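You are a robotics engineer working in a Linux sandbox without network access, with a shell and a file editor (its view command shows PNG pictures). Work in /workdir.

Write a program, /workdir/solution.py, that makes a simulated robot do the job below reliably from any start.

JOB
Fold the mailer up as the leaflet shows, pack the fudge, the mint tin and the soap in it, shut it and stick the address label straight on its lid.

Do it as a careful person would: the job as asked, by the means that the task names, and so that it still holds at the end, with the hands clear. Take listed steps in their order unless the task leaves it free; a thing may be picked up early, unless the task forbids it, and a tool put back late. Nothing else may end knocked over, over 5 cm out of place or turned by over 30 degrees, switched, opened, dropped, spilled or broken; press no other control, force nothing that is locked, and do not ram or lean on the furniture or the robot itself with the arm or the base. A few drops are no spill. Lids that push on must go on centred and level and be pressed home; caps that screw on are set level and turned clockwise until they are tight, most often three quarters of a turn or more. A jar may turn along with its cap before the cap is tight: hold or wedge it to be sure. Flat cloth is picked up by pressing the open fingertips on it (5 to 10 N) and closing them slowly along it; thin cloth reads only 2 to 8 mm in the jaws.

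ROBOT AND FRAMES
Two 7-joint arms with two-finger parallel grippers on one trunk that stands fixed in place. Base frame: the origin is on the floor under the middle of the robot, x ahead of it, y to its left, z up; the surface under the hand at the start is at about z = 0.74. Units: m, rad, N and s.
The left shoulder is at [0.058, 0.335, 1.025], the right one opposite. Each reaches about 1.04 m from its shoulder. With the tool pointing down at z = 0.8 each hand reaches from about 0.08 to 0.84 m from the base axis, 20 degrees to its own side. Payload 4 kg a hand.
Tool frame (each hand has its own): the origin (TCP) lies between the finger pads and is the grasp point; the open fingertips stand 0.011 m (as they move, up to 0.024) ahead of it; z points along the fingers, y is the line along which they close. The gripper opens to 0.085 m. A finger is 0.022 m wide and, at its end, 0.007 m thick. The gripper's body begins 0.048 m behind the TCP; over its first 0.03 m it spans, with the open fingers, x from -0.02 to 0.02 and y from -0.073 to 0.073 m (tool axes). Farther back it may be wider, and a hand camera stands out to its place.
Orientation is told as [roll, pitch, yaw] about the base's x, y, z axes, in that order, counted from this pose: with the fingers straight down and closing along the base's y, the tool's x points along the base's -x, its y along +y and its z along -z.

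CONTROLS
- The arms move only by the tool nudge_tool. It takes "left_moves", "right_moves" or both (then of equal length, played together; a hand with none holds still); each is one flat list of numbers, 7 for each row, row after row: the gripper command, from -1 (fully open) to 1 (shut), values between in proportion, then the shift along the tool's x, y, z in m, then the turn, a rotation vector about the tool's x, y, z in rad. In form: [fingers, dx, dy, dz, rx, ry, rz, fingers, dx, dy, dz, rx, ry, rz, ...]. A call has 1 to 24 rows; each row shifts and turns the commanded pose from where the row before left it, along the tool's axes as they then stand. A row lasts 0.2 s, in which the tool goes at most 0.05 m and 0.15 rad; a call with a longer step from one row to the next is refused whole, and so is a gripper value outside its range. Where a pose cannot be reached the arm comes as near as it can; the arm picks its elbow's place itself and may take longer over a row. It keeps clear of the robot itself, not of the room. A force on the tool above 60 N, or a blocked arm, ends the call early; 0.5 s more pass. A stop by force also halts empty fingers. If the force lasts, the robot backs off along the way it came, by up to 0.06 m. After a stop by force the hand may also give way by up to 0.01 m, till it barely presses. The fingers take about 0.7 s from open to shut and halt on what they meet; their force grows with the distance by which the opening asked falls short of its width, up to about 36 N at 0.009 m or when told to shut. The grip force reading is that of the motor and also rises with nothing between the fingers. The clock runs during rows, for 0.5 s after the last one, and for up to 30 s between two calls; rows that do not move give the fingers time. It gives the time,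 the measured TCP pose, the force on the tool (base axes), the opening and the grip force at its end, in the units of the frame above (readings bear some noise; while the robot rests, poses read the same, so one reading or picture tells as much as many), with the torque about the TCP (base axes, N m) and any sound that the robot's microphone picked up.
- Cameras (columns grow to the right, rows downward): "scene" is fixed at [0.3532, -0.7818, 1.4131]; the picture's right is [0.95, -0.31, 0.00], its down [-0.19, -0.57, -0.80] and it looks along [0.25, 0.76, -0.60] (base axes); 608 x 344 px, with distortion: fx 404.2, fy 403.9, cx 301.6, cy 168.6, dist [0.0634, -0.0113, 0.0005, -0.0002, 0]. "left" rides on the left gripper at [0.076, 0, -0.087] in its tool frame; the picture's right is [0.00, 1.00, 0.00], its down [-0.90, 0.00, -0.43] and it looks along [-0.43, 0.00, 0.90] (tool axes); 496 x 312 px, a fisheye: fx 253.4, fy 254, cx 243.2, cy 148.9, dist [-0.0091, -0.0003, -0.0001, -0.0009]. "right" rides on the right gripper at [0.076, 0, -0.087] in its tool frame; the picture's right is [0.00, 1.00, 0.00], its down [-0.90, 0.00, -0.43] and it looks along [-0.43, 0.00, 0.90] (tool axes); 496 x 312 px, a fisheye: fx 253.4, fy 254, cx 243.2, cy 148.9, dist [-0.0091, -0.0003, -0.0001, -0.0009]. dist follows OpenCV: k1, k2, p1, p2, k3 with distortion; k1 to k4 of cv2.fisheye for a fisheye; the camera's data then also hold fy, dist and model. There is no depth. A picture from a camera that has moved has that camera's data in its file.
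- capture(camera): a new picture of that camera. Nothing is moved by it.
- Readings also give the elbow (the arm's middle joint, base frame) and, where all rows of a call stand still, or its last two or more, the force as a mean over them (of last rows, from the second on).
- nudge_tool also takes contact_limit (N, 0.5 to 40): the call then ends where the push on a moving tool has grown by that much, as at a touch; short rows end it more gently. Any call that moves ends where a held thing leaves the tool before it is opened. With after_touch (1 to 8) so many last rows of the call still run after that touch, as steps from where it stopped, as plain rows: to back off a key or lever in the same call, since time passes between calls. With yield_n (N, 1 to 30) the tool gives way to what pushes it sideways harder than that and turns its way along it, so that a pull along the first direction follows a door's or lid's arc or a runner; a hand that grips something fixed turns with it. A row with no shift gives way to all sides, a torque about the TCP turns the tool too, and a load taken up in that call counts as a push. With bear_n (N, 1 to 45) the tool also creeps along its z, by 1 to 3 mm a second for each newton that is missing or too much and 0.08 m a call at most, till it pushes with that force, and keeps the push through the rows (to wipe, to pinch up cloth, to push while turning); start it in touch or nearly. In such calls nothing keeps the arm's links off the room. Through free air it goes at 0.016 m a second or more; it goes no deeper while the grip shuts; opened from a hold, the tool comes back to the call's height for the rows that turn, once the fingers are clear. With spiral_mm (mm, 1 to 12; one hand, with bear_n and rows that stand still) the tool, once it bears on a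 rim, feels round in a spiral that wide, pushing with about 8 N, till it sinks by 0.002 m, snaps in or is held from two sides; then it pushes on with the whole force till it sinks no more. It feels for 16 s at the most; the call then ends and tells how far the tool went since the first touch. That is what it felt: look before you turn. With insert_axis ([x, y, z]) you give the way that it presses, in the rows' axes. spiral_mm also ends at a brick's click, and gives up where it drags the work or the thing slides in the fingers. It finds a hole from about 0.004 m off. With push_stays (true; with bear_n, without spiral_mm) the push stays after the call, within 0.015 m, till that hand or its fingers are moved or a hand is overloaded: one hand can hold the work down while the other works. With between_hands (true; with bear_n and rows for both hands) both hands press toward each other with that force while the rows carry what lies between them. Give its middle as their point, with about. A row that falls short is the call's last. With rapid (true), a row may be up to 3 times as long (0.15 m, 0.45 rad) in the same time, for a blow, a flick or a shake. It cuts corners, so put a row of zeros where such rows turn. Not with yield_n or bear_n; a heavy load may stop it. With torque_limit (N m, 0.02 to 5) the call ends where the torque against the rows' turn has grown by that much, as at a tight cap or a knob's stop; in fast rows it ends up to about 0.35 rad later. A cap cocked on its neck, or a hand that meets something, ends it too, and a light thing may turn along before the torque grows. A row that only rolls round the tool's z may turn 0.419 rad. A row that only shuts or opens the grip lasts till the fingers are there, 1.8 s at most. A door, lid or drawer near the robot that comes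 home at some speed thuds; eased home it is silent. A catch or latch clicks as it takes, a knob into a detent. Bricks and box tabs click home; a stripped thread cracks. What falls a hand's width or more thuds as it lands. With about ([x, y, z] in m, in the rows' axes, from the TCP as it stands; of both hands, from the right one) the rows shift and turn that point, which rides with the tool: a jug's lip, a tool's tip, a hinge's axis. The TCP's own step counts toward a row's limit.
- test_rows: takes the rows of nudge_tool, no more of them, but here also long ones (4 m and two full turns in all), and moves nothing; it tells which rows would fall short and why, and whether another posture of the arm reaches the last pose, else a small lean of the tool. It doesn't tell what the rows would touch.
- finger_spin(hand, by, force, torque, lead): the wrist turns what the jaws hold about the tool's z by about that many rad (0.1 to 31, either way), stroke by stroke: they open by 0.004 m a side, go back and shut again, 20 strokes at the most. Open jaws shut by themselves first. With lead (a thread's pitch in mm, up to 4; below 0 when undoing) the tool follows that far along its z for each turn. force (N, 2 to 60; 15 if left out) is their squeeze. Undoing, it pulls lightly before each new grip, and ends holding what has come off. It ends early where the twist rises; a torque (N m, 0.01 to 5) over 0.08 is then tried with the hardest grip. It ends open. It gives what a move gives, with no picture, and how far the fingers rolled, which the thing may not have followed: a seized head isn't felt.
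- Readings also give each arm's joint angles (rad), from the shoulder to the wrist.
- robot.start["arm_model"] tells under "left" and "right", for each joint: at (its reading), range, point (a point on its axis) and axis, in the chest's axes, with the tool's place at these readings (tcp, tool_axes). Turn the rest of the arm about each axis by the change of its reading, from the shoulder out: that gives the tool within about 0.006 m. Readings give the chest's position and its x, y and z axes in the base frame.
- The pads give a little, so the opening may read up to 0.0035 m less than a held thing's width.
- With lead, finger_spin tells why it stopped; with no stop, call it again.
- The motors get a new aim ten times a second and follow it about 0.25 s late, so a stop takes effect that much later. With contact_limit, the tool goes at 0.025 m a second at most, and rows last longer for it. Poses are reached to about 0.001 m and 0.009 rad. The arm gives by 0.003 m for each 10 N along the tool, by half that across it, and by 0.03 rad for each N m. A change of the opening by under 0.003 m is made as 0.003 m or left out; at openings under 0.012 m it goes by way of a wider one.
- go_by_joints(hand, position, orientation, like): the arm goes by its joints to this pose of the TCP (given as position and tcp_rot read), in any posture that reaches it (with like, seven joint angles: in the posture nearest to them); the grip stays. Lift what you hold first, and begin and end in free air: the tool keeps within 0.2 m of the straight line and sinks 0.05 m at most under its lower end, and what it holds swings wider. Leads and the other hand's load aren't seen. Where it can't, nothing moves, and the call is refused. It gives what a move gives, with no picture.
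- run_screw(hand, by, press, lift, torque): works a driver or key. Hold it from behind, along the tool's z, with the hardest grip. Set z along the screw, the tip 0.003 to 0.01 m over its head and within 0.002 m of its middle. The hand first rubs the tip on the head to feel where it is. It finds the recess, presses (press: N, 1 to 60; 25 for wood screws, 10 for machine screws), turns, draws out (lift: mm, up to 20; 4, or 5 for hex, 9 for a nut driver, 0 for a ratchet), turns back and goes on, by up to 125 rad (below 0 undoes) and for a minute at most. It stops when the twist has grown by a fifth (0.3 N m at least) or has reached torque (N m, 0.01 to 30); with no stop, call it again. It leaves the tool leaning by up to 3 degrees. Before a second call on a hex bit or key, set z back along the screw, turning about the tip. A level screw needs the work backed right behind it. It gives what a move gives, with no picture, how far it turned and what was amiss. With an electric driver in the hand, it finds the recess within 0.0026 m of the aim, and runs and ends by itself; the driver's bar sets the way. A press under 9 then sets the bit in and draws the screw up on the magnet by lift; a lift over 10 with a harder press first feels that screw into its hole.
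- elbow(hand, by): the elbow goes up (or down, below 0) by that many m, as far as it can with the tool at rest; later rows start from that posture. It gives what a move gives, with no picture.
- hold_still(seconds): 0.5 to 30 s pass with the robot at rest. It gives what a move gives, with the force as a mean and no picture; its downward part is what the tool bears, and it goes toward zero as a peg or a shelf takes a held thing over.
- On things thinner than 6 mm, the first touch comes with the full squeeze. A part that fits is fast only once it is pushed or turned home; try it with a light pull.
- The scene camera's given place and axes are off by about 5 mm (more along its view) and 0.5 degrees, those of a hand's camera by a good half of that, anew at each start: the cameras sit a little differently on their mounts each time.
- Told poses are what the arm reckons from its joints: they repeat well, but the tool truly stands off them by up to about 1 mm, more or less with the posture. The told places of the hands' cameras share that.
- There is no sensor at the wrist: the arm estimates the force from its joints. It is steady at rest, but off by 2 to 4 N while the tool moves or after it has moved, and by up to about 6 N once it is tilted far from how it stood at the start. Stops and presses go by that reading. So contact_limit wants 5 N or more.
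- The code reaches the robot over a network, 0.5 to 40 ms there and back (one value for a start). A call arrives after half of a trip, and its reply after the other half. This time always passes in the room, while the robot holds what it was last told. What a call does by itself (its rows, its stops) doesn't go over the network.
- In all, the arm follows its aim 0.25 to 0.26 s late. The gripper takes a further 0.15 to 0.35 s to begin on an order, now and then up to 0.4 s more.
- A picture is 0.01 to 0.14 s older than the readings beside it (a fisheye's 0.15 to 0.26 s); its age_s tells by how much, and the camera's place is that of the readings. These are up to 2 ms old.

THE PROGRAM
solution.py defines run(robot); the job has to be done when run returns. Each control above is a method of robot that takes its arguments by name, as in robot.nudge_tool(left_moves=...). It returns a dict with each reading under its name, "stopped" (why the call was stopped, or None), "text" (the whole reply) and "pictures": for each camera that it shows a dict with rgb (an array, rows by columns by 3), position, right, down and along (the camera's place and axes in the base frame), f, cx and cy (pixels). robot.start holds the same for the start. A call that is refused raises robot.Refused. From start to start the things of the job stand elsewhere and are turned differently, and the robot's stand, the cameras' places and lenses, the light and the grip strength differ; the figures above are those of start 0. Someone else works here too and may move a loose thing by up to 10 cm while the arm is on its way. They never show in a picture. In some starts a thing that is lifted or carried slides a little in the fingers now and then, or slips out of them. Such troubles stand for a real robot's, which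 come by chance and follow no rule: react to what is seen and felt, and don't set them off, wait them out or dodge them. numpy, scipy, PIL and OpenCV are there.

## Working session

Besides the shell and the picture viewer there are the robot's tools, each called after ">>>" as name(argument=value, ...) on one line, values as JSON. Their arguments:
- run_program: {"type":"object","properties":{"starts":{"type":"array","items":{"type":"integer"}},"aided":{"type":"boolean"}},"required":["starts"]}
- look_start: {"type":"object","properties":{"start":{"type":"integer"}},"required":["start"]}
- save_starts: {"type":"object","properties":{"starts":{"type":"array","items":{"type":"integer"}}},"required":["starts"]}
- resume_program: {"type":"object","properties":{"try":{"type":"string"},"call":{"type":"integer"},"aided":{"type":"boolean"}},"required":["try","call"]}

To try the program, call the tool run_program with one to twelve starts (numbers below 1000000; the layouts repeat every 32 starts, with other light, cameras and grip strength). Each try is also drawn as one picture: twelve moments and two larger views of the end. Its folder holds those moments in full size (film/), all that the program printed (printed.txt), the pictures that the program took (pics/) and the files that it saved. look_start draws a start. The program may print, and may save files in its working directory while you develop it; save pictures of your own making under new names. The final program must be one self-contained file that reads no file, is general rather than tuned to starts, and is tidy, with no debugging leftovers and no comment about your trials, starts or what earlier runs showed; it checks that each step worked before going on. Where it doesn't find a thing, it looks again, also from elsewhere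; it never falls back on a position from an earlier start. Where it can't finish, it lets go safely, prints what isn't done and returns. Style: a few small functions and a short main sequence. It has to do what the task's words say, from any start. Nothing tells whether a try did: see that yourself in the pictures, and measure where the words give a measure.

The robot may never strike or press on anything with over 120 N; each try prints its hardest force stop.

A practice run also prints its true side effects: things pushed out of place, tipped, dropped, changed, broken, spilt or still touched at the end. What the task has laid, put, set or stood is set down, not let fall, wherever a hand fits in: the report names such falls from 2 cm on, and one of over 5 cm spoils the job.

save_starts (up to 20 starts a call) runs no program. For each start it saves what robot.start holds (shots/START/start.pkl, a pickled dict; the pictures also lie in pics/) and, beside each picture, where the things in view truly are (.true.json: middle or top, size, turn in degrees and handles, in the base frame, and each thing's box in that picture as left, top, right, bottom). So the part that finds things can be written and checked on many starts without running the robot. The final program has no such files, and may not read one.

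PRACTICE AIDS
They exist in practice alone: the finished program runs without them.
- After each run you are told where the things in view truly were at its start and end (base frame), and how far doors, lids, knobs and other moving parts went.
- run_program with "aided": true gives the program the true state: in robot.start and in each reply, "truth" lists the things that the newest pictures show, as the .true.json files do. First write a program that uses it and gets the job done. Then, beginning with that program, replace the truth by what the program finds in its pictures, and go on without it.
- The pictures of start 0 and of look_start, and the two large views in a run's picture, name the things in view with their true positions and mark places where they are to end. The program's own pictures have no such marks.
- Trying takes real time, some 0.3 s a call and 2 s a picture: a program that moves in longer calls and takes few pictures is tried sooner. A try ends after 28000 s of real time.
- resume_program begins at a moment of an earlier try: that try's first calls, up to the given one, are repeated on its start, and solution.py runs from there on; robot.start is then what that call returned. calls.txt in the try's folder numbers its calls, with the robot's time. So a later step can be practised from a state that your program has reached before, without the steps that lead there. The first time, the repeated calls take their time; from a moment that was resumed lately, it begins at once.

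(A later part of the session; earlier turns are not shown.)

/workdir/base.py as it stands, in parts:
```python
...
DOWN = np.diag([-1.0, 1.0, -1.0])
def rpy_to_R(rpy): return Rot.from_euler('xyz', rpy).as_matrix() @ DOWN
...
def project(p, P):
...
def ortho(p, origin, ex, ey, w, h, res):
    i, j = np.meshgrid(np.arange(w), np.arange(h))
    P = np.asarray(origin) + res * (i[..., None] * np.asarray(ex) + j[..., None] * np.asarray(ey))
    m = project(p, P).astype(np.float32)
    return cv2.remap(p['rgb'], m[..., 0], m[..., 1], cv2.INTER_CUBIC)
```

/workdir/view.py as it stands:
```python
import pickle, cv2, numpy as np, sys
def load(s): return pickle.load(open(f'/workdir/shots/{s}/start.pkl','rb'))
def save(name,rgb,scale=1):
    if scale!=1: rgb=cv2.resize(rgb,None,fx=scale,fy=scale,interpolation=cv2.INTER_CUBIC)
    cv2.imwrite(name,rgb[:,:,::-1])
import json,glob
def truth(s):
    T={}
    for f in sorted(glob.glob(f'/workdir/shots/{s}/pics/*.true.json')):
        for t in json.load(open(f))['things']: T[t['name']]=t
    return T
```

View /workdir/v/a.png

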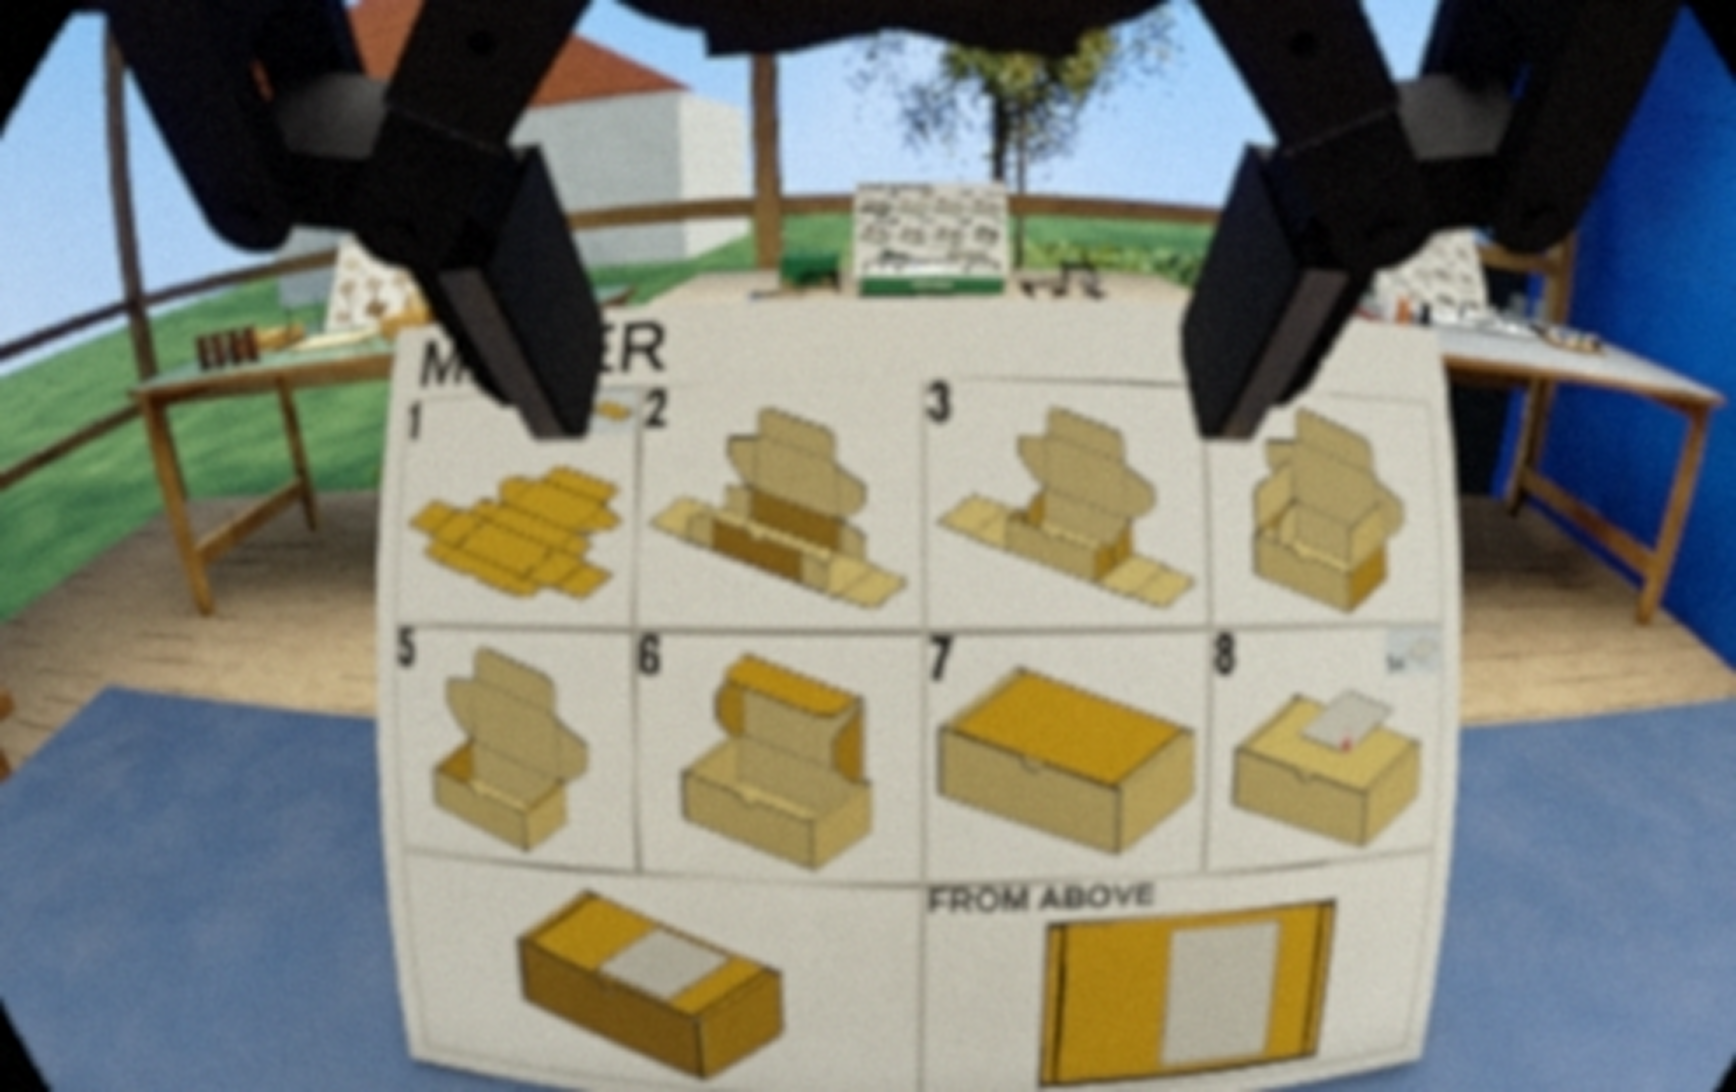

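View /workdir/v/b.png

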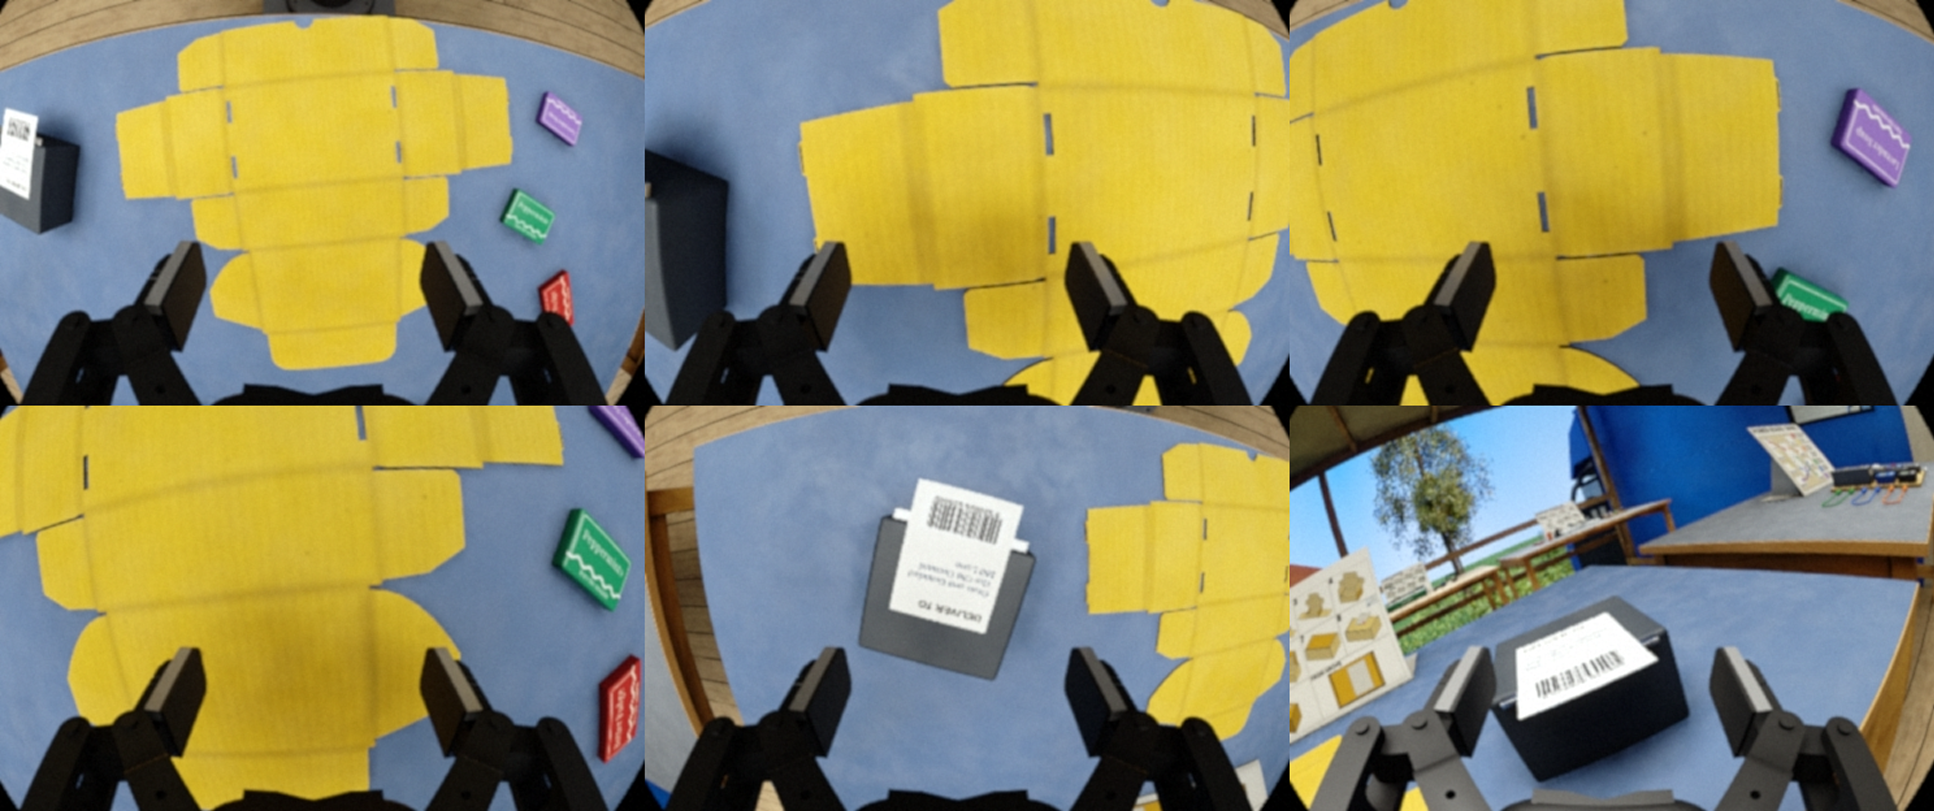

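```bash
cd /workdir && python3 -c "
from view import *; from base import *
S=pickle.load(open('runs/004_start2/shots.pkl','rb'))
a=np.radians(-84.6); X=np.array([np.cos(a),np.sin(a),0]); Y=np.cross([0,0,1],X); c=np.array([0.487,-0.0513,0.743])
res=0.0004
out=[]
for k in ['b1','b3']:
    o=c+X*(-0.02)+Y*0.32
    im=ortho(S[k],o,X,-Y,700,1150,res).copy()
    for x in range(0,260,20):
        i=int(round((x/1000+0.02)/res)); cv2.putText(im,str(x),(i-10,12),0,0.4,(0,0,0))
        for y in range(-140,320,20):
            j=int(round((0.32-y/1000)/res)); cv2.drawMarker(im,(i,j),(255,0,0),0,7)
            if x==0: cv2.putText(im,str(y),(2,j+4),0,0.4,(0,0,0))
    out.append(im)
save('v/a.png',np.hstack(out))
"
```

```text
(no output)
```

View /workdir/v/a.png

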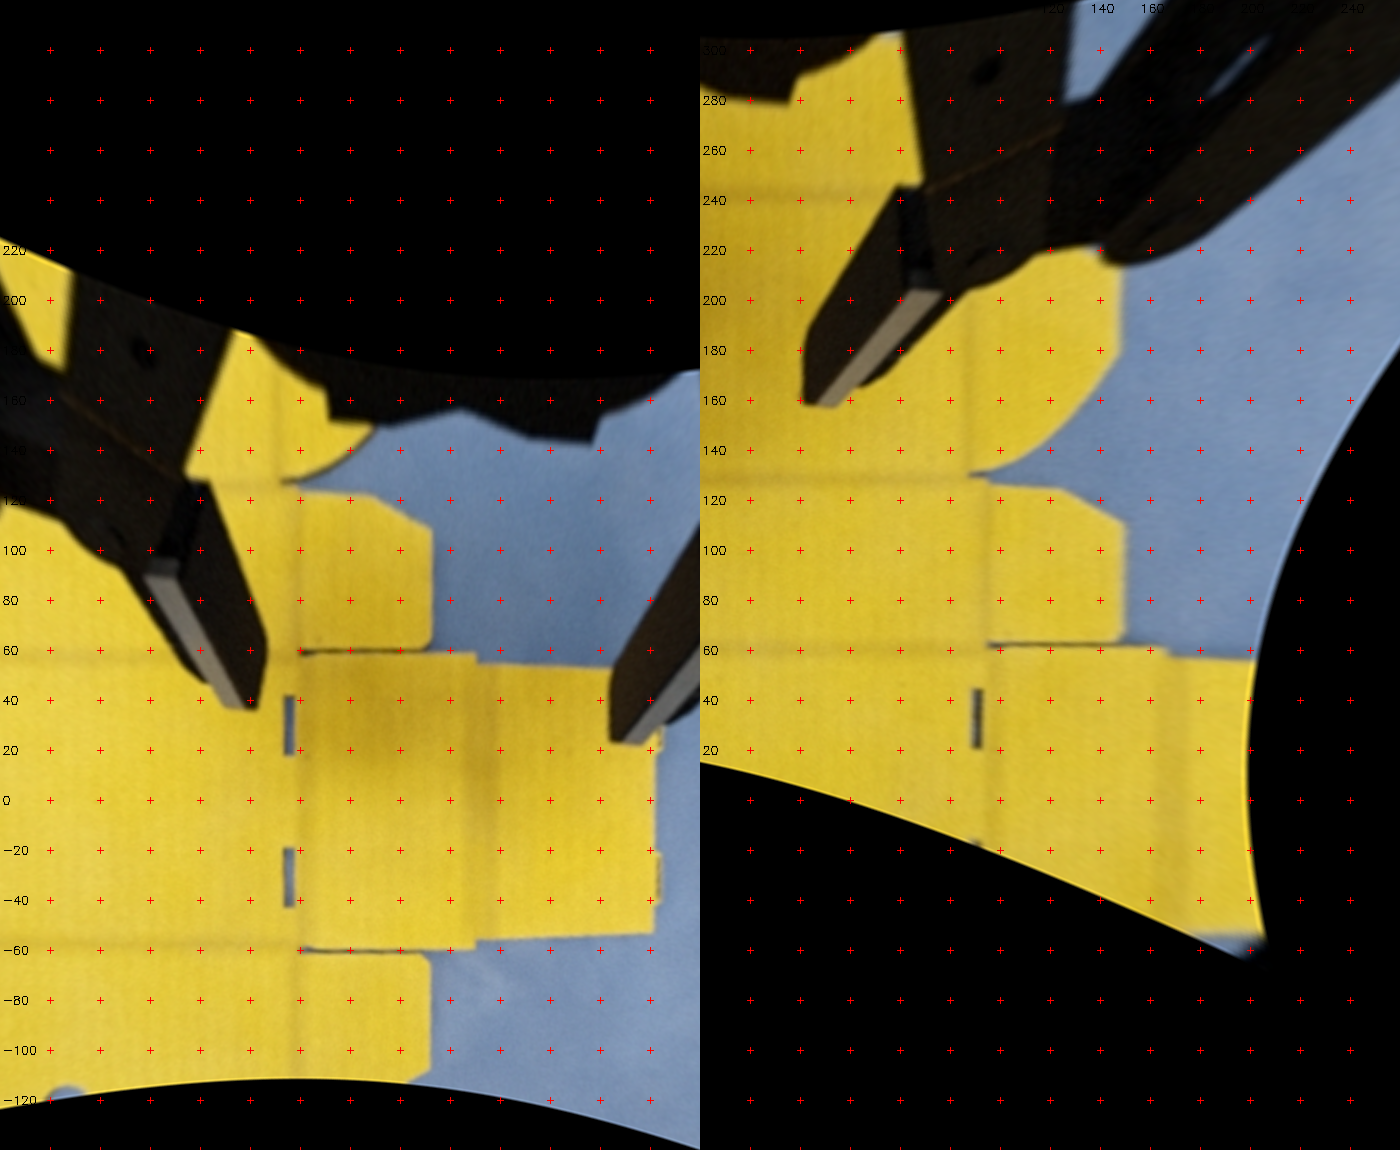

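```bash
cd /workdir && cat > outline.py <<'E'
from view import *; from base import *
res=0.0005
def yel(im):
    f=im.astype(np.float32); return (f[...,0]+f[...,1])/2-f[...,2]
L=[]
for s in range(32):
    m=truth(s)['mailer']; a=np.radians(m['yaw']); X=np.array([np.cos(a),np.sin(a),0]); Y=np.cross([0,0,1],X); c=np.array(m['centre']); c[2]=0.7425
    for k in ['right','left']:
        p=load(s)['pictures'][k]
        im=ortho(p,c-0.27*X+0.33*Y,X,-Y,1081,961,res)
        ok=cv2.erode((im.max(2)>80).astype(np.uint8),np.ones((15,15)))
        y=yel(im); hi=np.median(y[(y>60)]); lo=np.median(y[y<-15]) if (y<-15).any() else -50
        L.append((np.clip((y-lo)/(hi-lo),0,1).astype(np.float32),ok))
ref=sum(a*b for a,b in L)/(sum(b.astype(np.float32) for a,b in L)+1e-6)
for it in range(2):
    ref=((ref+ref[:,::-1])/2).astype(np.float32); A=0;B=0
    for a,b in L:
        if b.mean()<0.7: continue
        W=np.eye(2,3,dtype=np.float32)
        try: _,W=cv2.findTransformECC(ref[::2,::2].copy(),a[::2,::2].copy(),W,cv2.MOTION_AFFINE,(3,25,1e-5),b[::2,::2].copy(),5)
        except Exception as e: continue
        W[:,2]*=2
        w=lambda z: cv2.warpAffine(z.astype(np.float32),W,(1081,961),flags=cv2.INTER_LINEAR|cv2.WARP_INVERSE_MAP)
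        A=A+w(a)*w(b); B=B+w(b)
    ref=A/(B+1e-6)
ref=(ref+ref[:,::-1])/2
cs,_=cv2.findContours((ref>0.55).astype(np.uint8),cv2.RETR_EXTERNAL,cv2.CHAIN_APPROX_NONE)
c=cv2.approxPolyDP(max(cs,key=len),1.2,True)[:,0]
print([(float(x*0.5-270),float(330-y*0.5)) for x,y in c if x>=540])
cv2.imwrite('v/a.png',(ref*255).astype(np.uint8))
E
python3 outline.py
```

```text
[(2.5, -118.0), (5.0, -119.0), (9.5, -123.5), (11.5, -127.0), (16.5, -128.5), (91.0, -128.5), (99.5, -126.0), (123.0, -124.5), (129.5, -122.0), (145.5, -113.0), (149.5, -108.5), (149.5, -68.5), (147.5, -64.0), (148.5, -61.5), (151.5, -60.5), (164.5, -60.5), (169.0, -57.5), (173.5, -56.0), (234.0, -54.0), (239.5, -52.5), (241.0, -49.5), (241.0, -45.5), (243.5, -38.0), (243.5, -25.0), (241.0, -17.5), (241.0, 17.5), (243.0, 22.0), (243.0, 39.5), (241.5, 42.5), (240.0, 51.0), (235.0, 53.0), (175.5, 55.0), (170.0, 56.0), (164.5, 59.5), (153.5, 59.5), (149.0, 60.5), (147.5, 62.0), (149.5, 69.0), (149.5, 106.0), (148.5, 109.0), (146.0, 111.5), (126.0, 122.5), (118.0, 124.0), (99.5, 125.0), (96.0, 126.5), (94.0, 129.0), (95.5, 131.5), (109.0, 137.5), (122.0, 147.5), (133.0, 159.5), (144.0, 175.0), (146.5, 181.0), (146.5, 211.5), (146.0, 213.0), (141.5, 216.5), (91.0, 234.5), (88.0, 237.5), (82.5, 246.5), (82.0, 285.0), (80.5, 291.5), (76.0, 298.5), (68.5, 303.5), (62.5, 305.0)]
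```

View /workdir/v/a.png

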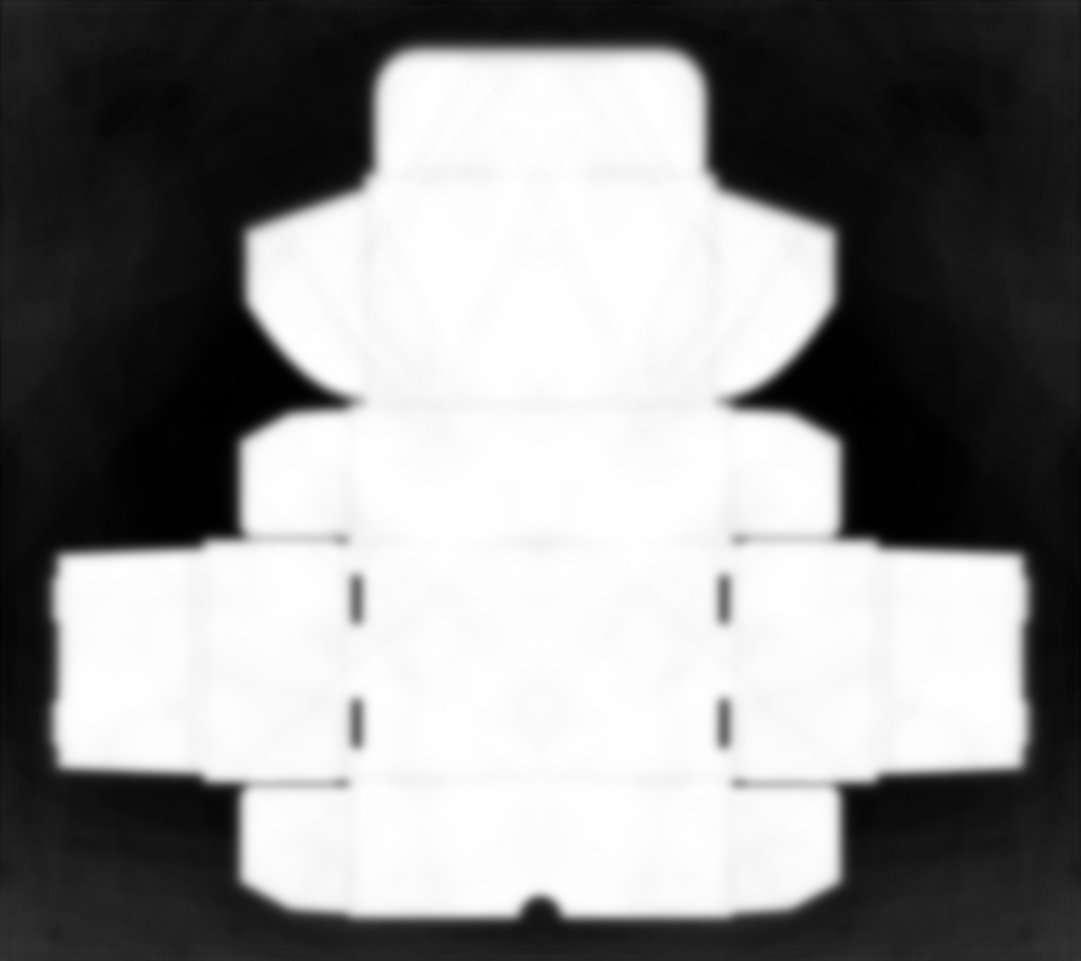

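```bash
cd /workdir && cat > dev.py <<'E'
import time
np.set_printoptions(precision=4, suppress=True, linewidth=200)
CAM_P = np.array([0.076, 0, -0.087])
CAM_R = np.array([[0, 1, 0], [-0.9023, 0, -0.4312], [-0.4312, 0, 0.9023]])
TABLE = 0.74
rad = np.radians
def frame(R=np.eye(3), p=(0, 0, 0)):
    T = np.eye(4); T[:3, :3] = R; T[:3, 3] = p; return T
def shift(x=0, y=0, z=0): return frame(p=(x, y, z))
def turn(axis, deg): return frame(Rot.from_euler(axis, deg, degrees=True).as_matrix())
FLIP = frame(DOWN)
inv = np.linalg.inv
def tip_ahead(w): return np.sqrt(0.0575 ** 2 - (w / 2 - 0.0057) ** 2) - 0.033
def blend(A, B, t):
    w = Rot.from_matrix(A[:3, :3].T @ B[:3, :3]).as_rotvec()
    return frame(A[:3, :3] @ Rot.from_rotvec(w * t).as_matrix(), A[:3, 3] + t * (B[:3, 3] - A[:3, 3]))
def apart(A, B): return np.linalg.norm(A[:3, 3] - B[:3, 3]), Rot.from_matrix(A[:3, :3].T @ B[:3, :3]).magnitude()
SHORT = {'front wall': 'F', 'back wall': 'B', 'lid': 'Lid', 'tuck flap': 'T'}
for a in ('left', 'right'):
    for k, v in {'front ear': 'fe', 'back ear': 'be', 'outer wall': 'o', 'wall top': 't', 'inner wall': 'i', 'lid wing': 'w'}.items():
        SHORT[a + ' ' + k] = a[0].upper() + v
class Bot:
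    def __init__(s, robot):
        s.r = robot; s.last = robot.start; s.shots = {}; s.tr = {}
        s.cmd = {h: s.pose(h) for h in ('left', 'right')}
        s.w = {h: min(0.085, s.last[h + '_opening']) if s.last[h + '_opening'] > 0.005 else 0 for h in s.cmd}
        s.note(s.last); s.t0 = time.time()
    def note(s, r):
        s.seen = {t['name']: t for t in r.get('truth', [])}; s.tr.update(s.seen)
    def box(s):
        m = s.tr['mailer']; return shift(m['centre'][0], m['centre'][1], TABLE) @ turn('z', m['yaw'])
    def pose(s, h): return frame(rpy_to_R(s.last[h + '_tcp_rot']), s.last[h + '_position'])
    def rows(s, h, way, step):
        out = []; A = s.cmd[h]
        for B in way:
            if np.isscalar(B):
                s.w[h] = B; out.append([1 - 2 * B / 0.085] + [0] * 6); continue
            d, a = apart(A, B); n = int(max(1, np.ceil(d / step), np.ceil(a / min(0.14, step * 8))))
            P = A
            for i in range(n):
                Q = blend(A, B, (i + 1) / n); D = inv(P) @ Q; P = Q
                out.append([1 - 2 * s.w[h] / 0.085, *D[:3, 3], *Rot.from_matrix(D[:3, :3]).as_rotvec()])
            A = B
        s.cmd[h] = A
        return out
    def go(s, tag='', step=0.04, left=None, right=None, sync=True, **kw):
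        ways = {h: w for h, w in (('left', left), ('right', right)) if w is not None}
        if sync:
            for h in ways: s.cmd[h] = s.pose(h)
        R = {h: s.rows(h, w, step) for h, w in ways.items()}
        n = max(map(len, R.values()))
        for h in R: R[h] += [[R[h][-1][0]] + [0] * 6] * (n - len(R[h]))
        for i in range(0, n, 24):
            s.last = s.r.nudge_tool(**{h + '_moves': [float(x) for r in R[h][i:i + 24] for x in r] for h in R}, **kw)
            s.extra()
            if s.last['stopped']: break
        s.note(s.last)
        if tag: s.say(tag, R)
    def extra(s):
        for l in s.last['text'].split('\n'):
            if not l.startswith(('time_s', 'left_', 'right_', 'chest', 'left joints allow', 'right joints allow')): print('   >>', l[:300])
    def say(s, tag, hands=()):
        o = f"{tag} t{s.last['time_s']:.0f}"
        for h in hands:
            P = s.pose(h); o += f" {h[0]}:e{np.round((P - s.cmd[h])[:3, 3] * 1000, 1)} {np.degrees(apart(P, s.cmd[h])[1]):.1f} F{s.last[h + '_ft_force']} w{s.last[h + '_opening'] * 1000:.1f}"
        m = s.seen.get('mailer')
        if m: o += f" | {m['centre']} {m['yaw']} {m['tilt']}"
        o += ' ' + ' '.join(f"{SHORT[k[7:]]}={t['now']:.0f}" for k, t in sorted(s.seen.items()) if 'now' in t and abs(t['now']) > 0.9)
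        print(o)
    def snap(s, cam, name=None):
        r = s.r.capture(camera=cam); s.note(r)
        name = name or f'{len(s.shots):02d}{cam[0]}'
        s.shots[name] = dict(r['pictures'][cam], truth=r.get('truth'), poses={h: s.pose(h) for h in s.cmd})
        s.say('  snap ' + name)
    def dump(s):
        pickle.dump(s.shots, open('shots.pkl', 'wb')); print('real', time.time() - s.t0)
def tip(B, x, y, z, yaw=0, lx=0, ly=0, w=0.0):
    """finger tips at x,y,z of box frame; wrist leans toward +X by lx and +Y by ly degrees; yaw 0: camera toward -Y."""
    return B @ shift(x, y, z) @ turn('x', -ly) @ turn('y', lx) @ turn('z', yaw + 90) @ FLIP @ shift(z=-tip_ahead(w))
E
cat > e2.py <<'E'
def run(robot):
    b = Bot(robot); B = b.box()
    b.go('a', left=[0.0, tip(B, -0.04, 0.0, 0.05, 0, -25)], right=[0.0, tip(B, 0.255, 0.0, 0.1), tip(B, 0.255, 0.0, 0.02)])
    b.go('zero', right=[b.pose('right')])
    b.go('zero', right=[b.pose('right')])
    b.go('touch', right=[tip(B, 0.255, 0, -0.01)], step=0.002, contact_limit=5)
    print(b.last['right_position'])
    b.go('zero', right=[b.pose('right')]); print(b.last['right_position'])
    b.go('up', right=[tip(B, 0.255, 0, 0.002)]); print(b.last['right_position'])
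    for z in (0.001, 0, -0.001, -0.002, 0.001):
        b.go(f'z{z}', right=[tip(B, 0.255, 0, z)]); print(b.last['right_position'])
    b.go('l', left=[tip(B, -0.04, 0.0, 0.01, 0, -25)])
    b.go('bear', left=[b.pose('left')] * 3, bear_n=10, push_stays=True)
    b.snap('scene')
    for x in (0.250, 0.248, 0.246, 0.245, 0.244):
        b.go(f'x{x}', right=[tip(B, x, 0, 0.001)], step=0.002)
    b.snap('right')
    r = 0.244 - 0.0983 - 0.0075
    for a in (2, 5, 10, 15, 20, 30):
        b.go(f'a{a}', right=[tip(B, 0.0983 + 0.0075 + r * np.cos(rad(a)), 0, 0.001 + r * np.sin(rad(a)))], step=0.004)
        if a in (5, 15, 30): b.snap('right'); b.snap('scene')
    b.dump()
E
cat base.py dev.py e2.py > solution.py
cat > sheet.py <<'E'
import sys,glob,os
from view import *
run=sorted(glob.glob('/workdir/runs/*'))[-1] if sys.argv[1]=='-' else glob.glob('/workdir/runs/'+sys.argv[1]+'*')[0]
S=pickle.load(open(run+'/shots.pkl','rb'))
keys=[k for k in S if len(sys.argv)<3 or any(a in k for a in sys.argv[2:])]
from base import project
ims=[]
for k in keys:
    p=S[k]; im=p['rgb']
    if p['model']!='fisheye':
        m=[t for t in (p.get('truth') or []) if t['name']=='mailer']
        c=project(p,np.array([m[0]['centre'] if m else [0.55,0,0.74]])+[0,0,0.06])[0]
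        x=int(np.clip(c[0]-124,0,608-248)); y=int(np.clip(c[1]-78,0,344-156))
        im=cv2.resize(im[y:y+156,x:x+248],(496,312),interpolation=cv2.INTER_CUBIC)
    im=im.copy(); cv2.putText(im,k,(3,16),0,0.6,(255,0,0),2); ims.append(im)
n=3 if len(ims)<=9 else 4
while len(ims)%n: ims.append(ims[0]*0)
save('/workdir/v/a.png',np.vstack([np.hstack(ims[i:i+n]) for i in range(0,len(ims),n)]))
E
```

```text
(no output)
```

>>> run_program(starts=[2], aided=true)

```text
start 2: the program ran to its end; ended at 27 s after 32 calls; force stops 0; side effects: post box is still touched; picture: runs/005_start2/film.png
truly, at the start (base frame, m): mailer middle [0.487, -0.051, 0.741], turned -85.0 degrees; fudge middle [0.73, 0.322, 0.748], turned -153.0 degrees; mailer inside top [0.491, -0.051, 0.743], turned -85.0 degrees; mint tin middle [0.586, 0.228, 0.748], turned 65.0 degrees; soap middle [0.455, 0.276, 0.748], turned -112.0 degrees; address label middle [0.493, -0.422, 0.816], turned -105.0 degrees; mailer right front ear middle [0.407, -0.181, 0.741], turned to -0.0 degrees (shut 90.0, open 0.0); mailer right outer wall middle [0.5, -0.184, 0.741], turned to -0.0 degrees (shut 90.0, open 0.0); mailer front wall middle [0.394, -0.06, 0.741], turned to 0.0 degrees (shut 90.0, open 0.0); mailer right wall top middle [0.503, -0.221, 0.741], turned to 0.0 degrees (shut 90.0, open 0.0); mailer left inner wall middle [0.467, 0.156, 0.741], turned to 0.0 degrees (shut 90.0, open 0.0); mailer right inner wall middle [0.507, -0.258, 0.741], turned to 0.0 degrees (shut 90.0, open 0.0); mailer left wall top middle [0.471, 0.119, 0.741], turned to 0.0 degrees (shut 90.0, open 0.0); mailer right back ear middle [0.59, -0.163, 0.741], turned to 0.0 degrees (shut 90.0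, open 0.0); mailer left outer wall middle [0.474, 0.081, 0.741], turned to -0.0 degrees (shut 90.0, open 0.0); mailer back wall middle [0.58, -0.042, 0.741], turned to -0.0 degrees (shut 90.0, open 0.0)
truly, at the end (base frame, m): mailer middle [0.488, -0.053, 0.741], turned -85.0 degrees; fudge middle [0.73, 0.322, 0.748], turned -153.0 degrees; mailer inside top [0.492, -0.053, 0.743], turned -85.0 degrees; mint tin middle [0.586, 0.228, 0.748], turned 65.0 degrees; soap middle [0.455, 0.276, 0.748], turned -112.0 degrees; address label middle [0.493, -0.422, 0.816], turned -105.0 degrees; mailer left outer wall middle [0.476, 0.079, 0.742], turned to 0.0 degrees (shut 90.0, open 0.0); mailer right inner wall middle [0.508, -0.26, 0.741], turned to -0.0 degrees (shut 90.0, open 0.0); mailer right wall top middle [0.504, -0.223, 0.741], turned to 0.0 degrees (shut 90.0, open 0.0); mailer front wall middle [0.395, -0.062, 0.742], turned to 0.0 degrees (shut 90.0, open 0.0); mailer back wall middle [0.581, -0.044, 0.741], turned to -0.0 degrees (shut 90.0, open 0.0); mailer left back ear middle [0.568, 0.076, 0.742], turned to 0.0 degrees (shut 90.0, open 0.0); mailer left front ear middle [0.385, 0.059, 0.742], turned to 0.0 degrees (shut 90.0, open 0.0); mailer left wall top middle [0.472, 0.117, 0.742], turned to -0.0 degrees (shut 90.0, open 0.0); mailer right outer wall middle [0.501, -0.186, 0.741], turned to -0.0 degrees (shut 90.0, open 0.0); mailer left inner wall middle [0.468, 0.154, 0.742], turned to -0.0 degrees (shut 90.0, open 0.0)
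truly, parts that move: mailer right front ear turns from 90 (shut) to 0 (open) degrees: -0 at the start, -0 to -0 on the way, -0 at the end; mailer right outer wall turns from 90 (shut) to 0 (open) degrees: -0 at the start, -0 to 0.3 on the way, -0 at the end; mailer front wall turns from 90 (shut) to 0 (open) degrees: 0 at the start, 0 to 0 on the way, 0 at the end; mailer right wall top turns from 90 (shut) to 0 (open) degrees: 0 at the start, 0 to 0 on the way, 0 at the end; mailer left inner wall turns from 90 (shut) to 0 (open) degrees: 0 at the start, 0 to 0 on the way, -0 at the end; mailer right inner wall turns from 90 (shut) to 0 (open) degrees: 0 at the start, 0 to 0 on the way, -0 at the end; mailer left wall top turns from 90 (shut) to 0 (open) degrees: 0 at the start, 0 to 0 on the way, -0 at the end; mailer right back ear turns from 90 (shut) to 0 (open) degrees: 0 at the start, 0 to 0 on the way, 0 at the end
h t8 r:e[-0.   0.8  9.7] 0.2 F[-2.6, 1.3, 1.8] w0.0 | [0.487, -0.051, 0.741] -85.0 0 
[0.5092, -0.3042, 0.7639]
zero t9 r:e[ 0.1 -0.2  0. ] 0.1 F[-2.4, 1.0, 1.2] w0.0 | [0.487, -0.051, 0.741] -85.0 0 
[0.5093, -0.3044, 0.7639]
up t10 r:e[-0.2 -0.7 -0.3] 0.3 F[-2.5, 0.9, 0.9] w0.0 | [0.487, -0.051, 0.741] -85.0 0 
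[0.509, -0.3057, 0.7659]
z0.001 t10 r:e[0.1 0.  0.3] 0.4 F[-2.3, 1.1, 1.6] w0.0 | [0.487, -0.051, 0.741] -85.0 0 
[0.5093, -0.305, 0.7655]
z0 t11 r:e[ 0.1  0.2 -0.1] 0.2 F[-1.8, 0.9, 0.9] w0.0 | [0.487, -0.051, 0.741] -85.0 0 
[0.5093, -0.3048, 0.7641]
z-0.001 t12 r:e[0.4 0.4 0.6] 0.3 F[-2.1, 1.2, 2.9] w0.0 | [0.487, -0.051, 0.741] -85.0 0 
[0.5096, -0.3046, 0.7638]
z-0.002 t12 r:e[0.3 0.4 1.6] 0.3 F[-2.4, 2.7, 5.5] w0.0 | [0.487, -0.051, 0.741] -85.0 0 
[0.5095, -0.3046, 0.7638]
z0.001 t13 r:e[ 0.2 -0.5 -1.2] 0.4 F[-0.6, 2.2, 3.2] w0.0 | [0.487, -0.051, 0.741] -85.0 0 
[0.5094, -0.3055, 0.764]
l t14 l:e[ 0.7 -0.2  0.5] 0.1 F[-2.5, -0.4, 0.6] w0.0 | [0.487, -0.051, 0.741] -85.0 0 
bear t15 l:e[ 0.3 -3.5 -7.1] 0.2 F[-3.5, 3.5, 8.2] w0.0 | [0.488, -0.053, 0.741] -85.0 0 
  snap 00s t15 | [0.488, -0.053, 0.741] -85.0 0 
x0.25 t16 r:e[ 0.1  0.4 -1.4] 0.2 F[-0.8, 0.9, 1.3] w0.0 | [0.488, -0.053, 0.741] -85.0 0 
x0.248 t17 r:e[ 0.2 -1.1 -0. ] 0.2 F[-1.1, -0.6, 1.3] w0.0 | [0.488, -0.053, 0.741] -85.0 0 
x0.246 t18 r:e[0.3 0.9 1.5] 0.3 F[-1.0, 0.9, 3.9] w0.0 | [0.488, -0.053, 0.741] -85.0 0 
x0.245 t19 r:e[ 0.2 -0.3  1.4] 0.4 F[-0.7, -1.3, 5.9] w0.0 | [0.488, -0.053, 0.741] -85.0 0 
x0.244 t20 r:e[ 0.2 -1.   1.2] 0.3 F[-1.8, -2.4, 11.2] w0.0 | [0.488, -0.053, 0.741] -85.0 0 
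  snap 01r t20 | [0.488, -0.053, 0.741] -85.0 0 
a2 t20 r:e[-1.2  1.4 -3.3] 0.2 F[0.0, -0.4, 3.9] w0.0 | [0.488, -0.053, 0.741] -85.0 0 
a5 t21 r:e[0.5 0.4 0. ] 0.2 F[-1.9, 0.5, 2.8] w0.0 | [0.488, -0.053, 0.741] -85.0 0 
  snap 02r t21 | [0.488, -0.053, 0.741] -85.0 0 
  snap 03s t21 | [0.488, -0.053, 0.741] -85.0 0 
a10 t22 r:e[-0.6 -0.7 -0.1] 0.3 F[-0.8, 1.0, 1.5] w0.0 | [0.488, -0.053, 0.741] -85.0 0 
a15 t24 r:e[ 0.7  0.2 -0.1] 0.3 F[-2.0, 0.4, 1.4] w0.0 | [0.488, -0.053, 0.741] -85.0 0 
  snap 04r t24 | [0.488, -0.053, 0.741] -85.0 0 
  snap 05s t24 | [0.488, -0.053, 0.741] -85.0 0 
a20 t25 r:e[-0.3 -0.2  0.1] 0.3 F[-2.6, 1.1, 1.8] w0.0 | [0.488, -0.053, 0.741] -85.0 0 
a30 t27 r:e[ 0.2  0.5 -0.1] 0.3 F[-1.4, 0.3, -0.4] w0.0 | [0.488, -0.053, 0.741] -85.0 0 
  snap 06r t27 | [0.488, -0.053, 0.741] -85.0 0 
  snap 07s t27 | [0.488, -0.053, 0.741] -85.0 0 
real 40.13134503364563
```

```bash
cd /workdir; cat $(ls -d runs/* | tail -1)/printed.txt | head -30; python3 sheet.py -
```

```text
a t4 l:e[-0.2 -0.1 -0.3] 0.2 F[-1.1, 0.7, 1.8] w0.0 r:e[-0.3  0.4 -0.4] 0.2 F[-2.6, 1.1, 0.6] w0.0 | [0.487, -0.051, 0.741] -85.0 0 
zero t4 r:e[0.2 0.  0.4] 0.0 F[-2.5, 1.1, 0.7] w0.0 | [0.487, -0.051, 0.741] -85.0 0 
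zero t5 r:e[0.1 0.  0.1] 0.1 F[-2.4, 1.1, 0.7] w0.0 | [0.487, -0.051, 0.741] -85.0 0 
   >> stopped in row 13 (right hand): the force on the tool changed by as much as was asked; the commanded pose now lies on the row's line, as far along as the tool got
touch t8 r:e[-0.   0.8  9.7] 0.2 F[-2.6, 1.3, 1.8] w0.0 | [0.487, -0.051, 0.741] -85.0 0 
[0.5092, -0.3042, 0.7639]
zero t9 r:e[ 0.1 -0.2  0. ] 0.1 F[-2.4, 1.0, 1.2] w0.0 | [0.487, -0.051, 0.741] -85.0 0 
[0.5093, -0.3044, 0.7639]
up t10 r:e[-0.2 -0.7 -0.3] 0.3 F[-2.5, 0.9, 0.9] w0.0 | [0.487, -0.051, 0.741] -85.0 0 
[0.509, -0.3057, 0.7659]
z0.001 t10 r:e[0.1 0.  0.3] 0.4 F[-2.3, 1.1, 1.6] w0.0 | [0.487, -0.051, 0.741] -85.0 0 
[0.5093, -0.305, 0.7655]
z0 t11 r:e[ 0.1  0.2 -0.1] 0.2 F[-1.8, 0.9, 0.9] w0.0 | [0.487, -0.051, 0.741] -85.0 0 
[0.5093, -0.3048, 0.7641]
z-0.001 t12 r:e[0.4 0.4 0.6] 0.3 F[-2.1, 1.2, 2.9] w0.0 | [0.487, -0.051, 0.741] -85.0 0 
[0.5096, -0.3046, 0.7638]
z-0.002 t12 r:e[0.3 0.4 1.6] 0.3 F[-2.4, 2.7, 5.5] w0.0 | [0.487, -0.051, 0.741] -85.0 0 
[0.5095, -0.3046, 0.7638]
z0.001 t13 r:e[ 0.2 -0.5 -1.2] 0.4 F[-0.6, 2.2, 3.2] w0.0 | [0.487, -0.051, 0.741] -85.0 0 
[0.5094, -0.3055, 0.764]
l t14 l:e[ 0.7 -0.2  0.5] 0.1 F[-2.5, -0.4, 0.6] w0.0 | [0.487, -0.051, 0.741] -85.0 0 
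bear t15 l:e[ 0.3 -3.5 -7.1] 0.2 F[-3.5, 3.5, 8.2] w0.0 | [0.488, -0.053, 0.741] -85.0 0 
  snap 00s t15 | [0.488, -0.053, 0.741] -85.0 0 
x0.25 t16 r:e[ 0.1  0.4 -1.4] 0.2 F[-0.8, 0.9, 1.3] w0.0 | [0.488, -0.053, 0.741] -85.0 0 
x0.248 t17 r:e[ 0.2 -1.1 -0. ] 0.2 F[-1.1, -0.6, 1.3] w0.0 | [0.488, -0.053, 0.741] -85.0 0 
x0.246 t18 r:e[0.3 0.9 1.5] 0.3 F[-1.0, 0.9, 3.9] w0.0 | [0.488, -0.053, 0.741] -85.0 0 
x0.245 t19 r:e[ 0.2 -0.3  1.4] 0.4 F[-0.7, -1.3, 5.9] w0.0 | [0.488, -0.053, 0.741] -85.0 0 
x0.244 t20 r:e[ 0.2 -1.   1.2] 0.3 F[-1.8, -2.4, 11.2] w0.0 | [0.488, -0.053, 0.741] -85.0 0 
  snap 01r t20 | [0.488, -0.053, 0.741] -85.0 0 
a2 t20 r:e[-1.2  1.4 -3.3] 0.2 F[0.0, -0.4, 3.9] w0.0 | [0.488, -0.053, 0.741] -85.0 0 
```

View /workdir/v/a.png

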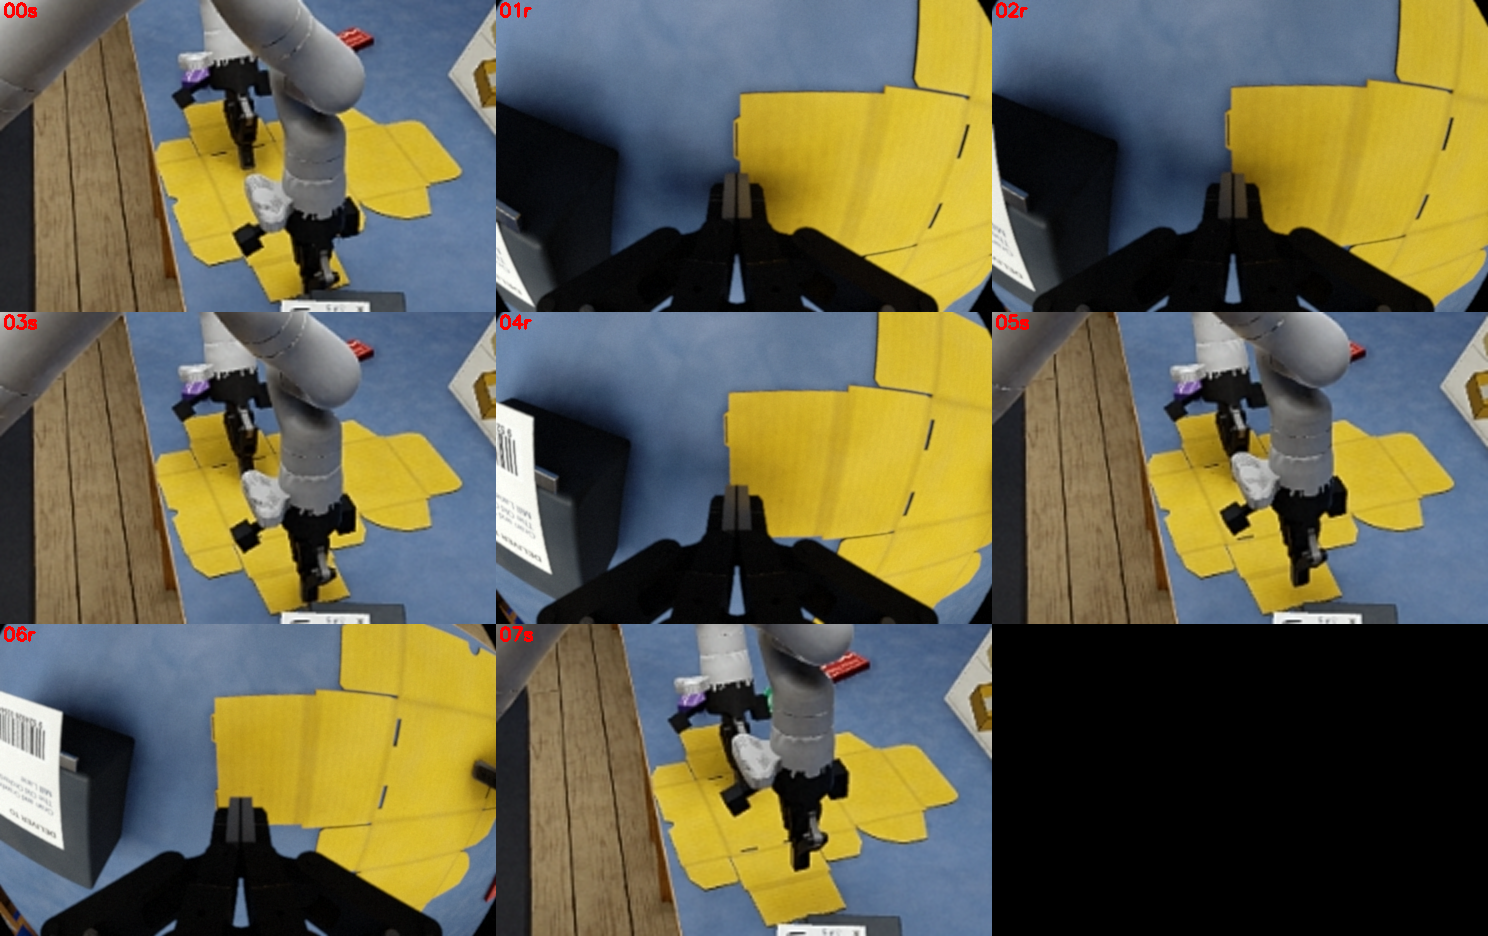

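```bash
cd /workdir && python3 - <<'E'
s=open('dev.py').read()
s=s.replace("import time\n","import time\nLOG = open('log.txt', 'w')\ndef log(*a): print(*a, file=LOG, flush=True)\n")
s=s.replace("sync=True, **kw","sync=False, **kw")
s=s.replace("print('   >>'","log('   >>'").replace("print(o)","log(o)").replace("print('real'","log('real'")
s=s.replace("""        s.note(s.last)
        if tag: s.say(tag, R)
""","""        s.note(s.last)
        if tag: s.say(tag, R)
        if s.last['stopped']:
            for h in R: s.cmd[h] = s.pose(h)
""")
open('dev.py','w').write(s)
E
cat > e2.py <<'E'
def run(robot):
    b = Bot(robot); B = b.box()
    b.go('a', left=[0.0, tip(B, -0.04, 0.0, 0.05, 0, -25)], right=[0.0, tip(B, 0.255, 0.0, 0.1), tip(B, 0.255, 0.0, 0.02)])
    b.go('l', left=[tip(B, -0.04, 0.0, 0.01, 0, -25)])
    b.go('l', left=[tip(B, -0.04, 0.0, 0.002, 0, -25)], step=0.003)
    b.snap('right')
    for name, yaw, w, half, z0 in (('back', 0, 0.0, 0.0075, -0.0003), ('side', 90, 0.0, 0.011, -0.0003), ('pad', 0, 0.06, -0.03, -0.0003)):
        log(name)
        def P(x, z):
            if name == 'pad': return tip(B, x, 0, z + 0.0008, yaw, 6, 0, w) @ shift(y=w / 2)
            return tip(B, x + half, 0, z, yaw, 0, 0, w)
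        b.go('', right=[w, P(0.25, 0.05), P(0.25, 0.01)])
        b.go('down', right=[P(0.25, z0)], step=0.004)
        for x in (0.242, 0.240, 0.239, 0.238, 0.237):
            b.go(f'x{x}', right=[P(x, z0)], step=0.002)
        b.snap('right')
        r = 0.237 - 0.0983
        for a in (2, 5, 10, 20):
            b.go(f'a{a}', right=[P(0.0983 + r * np.cos(rad(a)), z0 + r * np.sin(rad(a)))], step=0.004)
        b.snap('right')
        b.go('off', right=[P(0.26, 0.05)])
    b.dump()
E
cat > mk <<'E'
#!/bin/sh
cd /workdir; cat base.py dev.py "$@" > solution.py
E
cat > lg <<'E'
#!/bin/sh
cd /workdir; d=$(ls -d runs/${1}* | tail -1); cat $d/log.txt; tail -15 $d/printed.txt
E
chmod +x mk lg; ./mk e2.py
```

```text
(no output)
```

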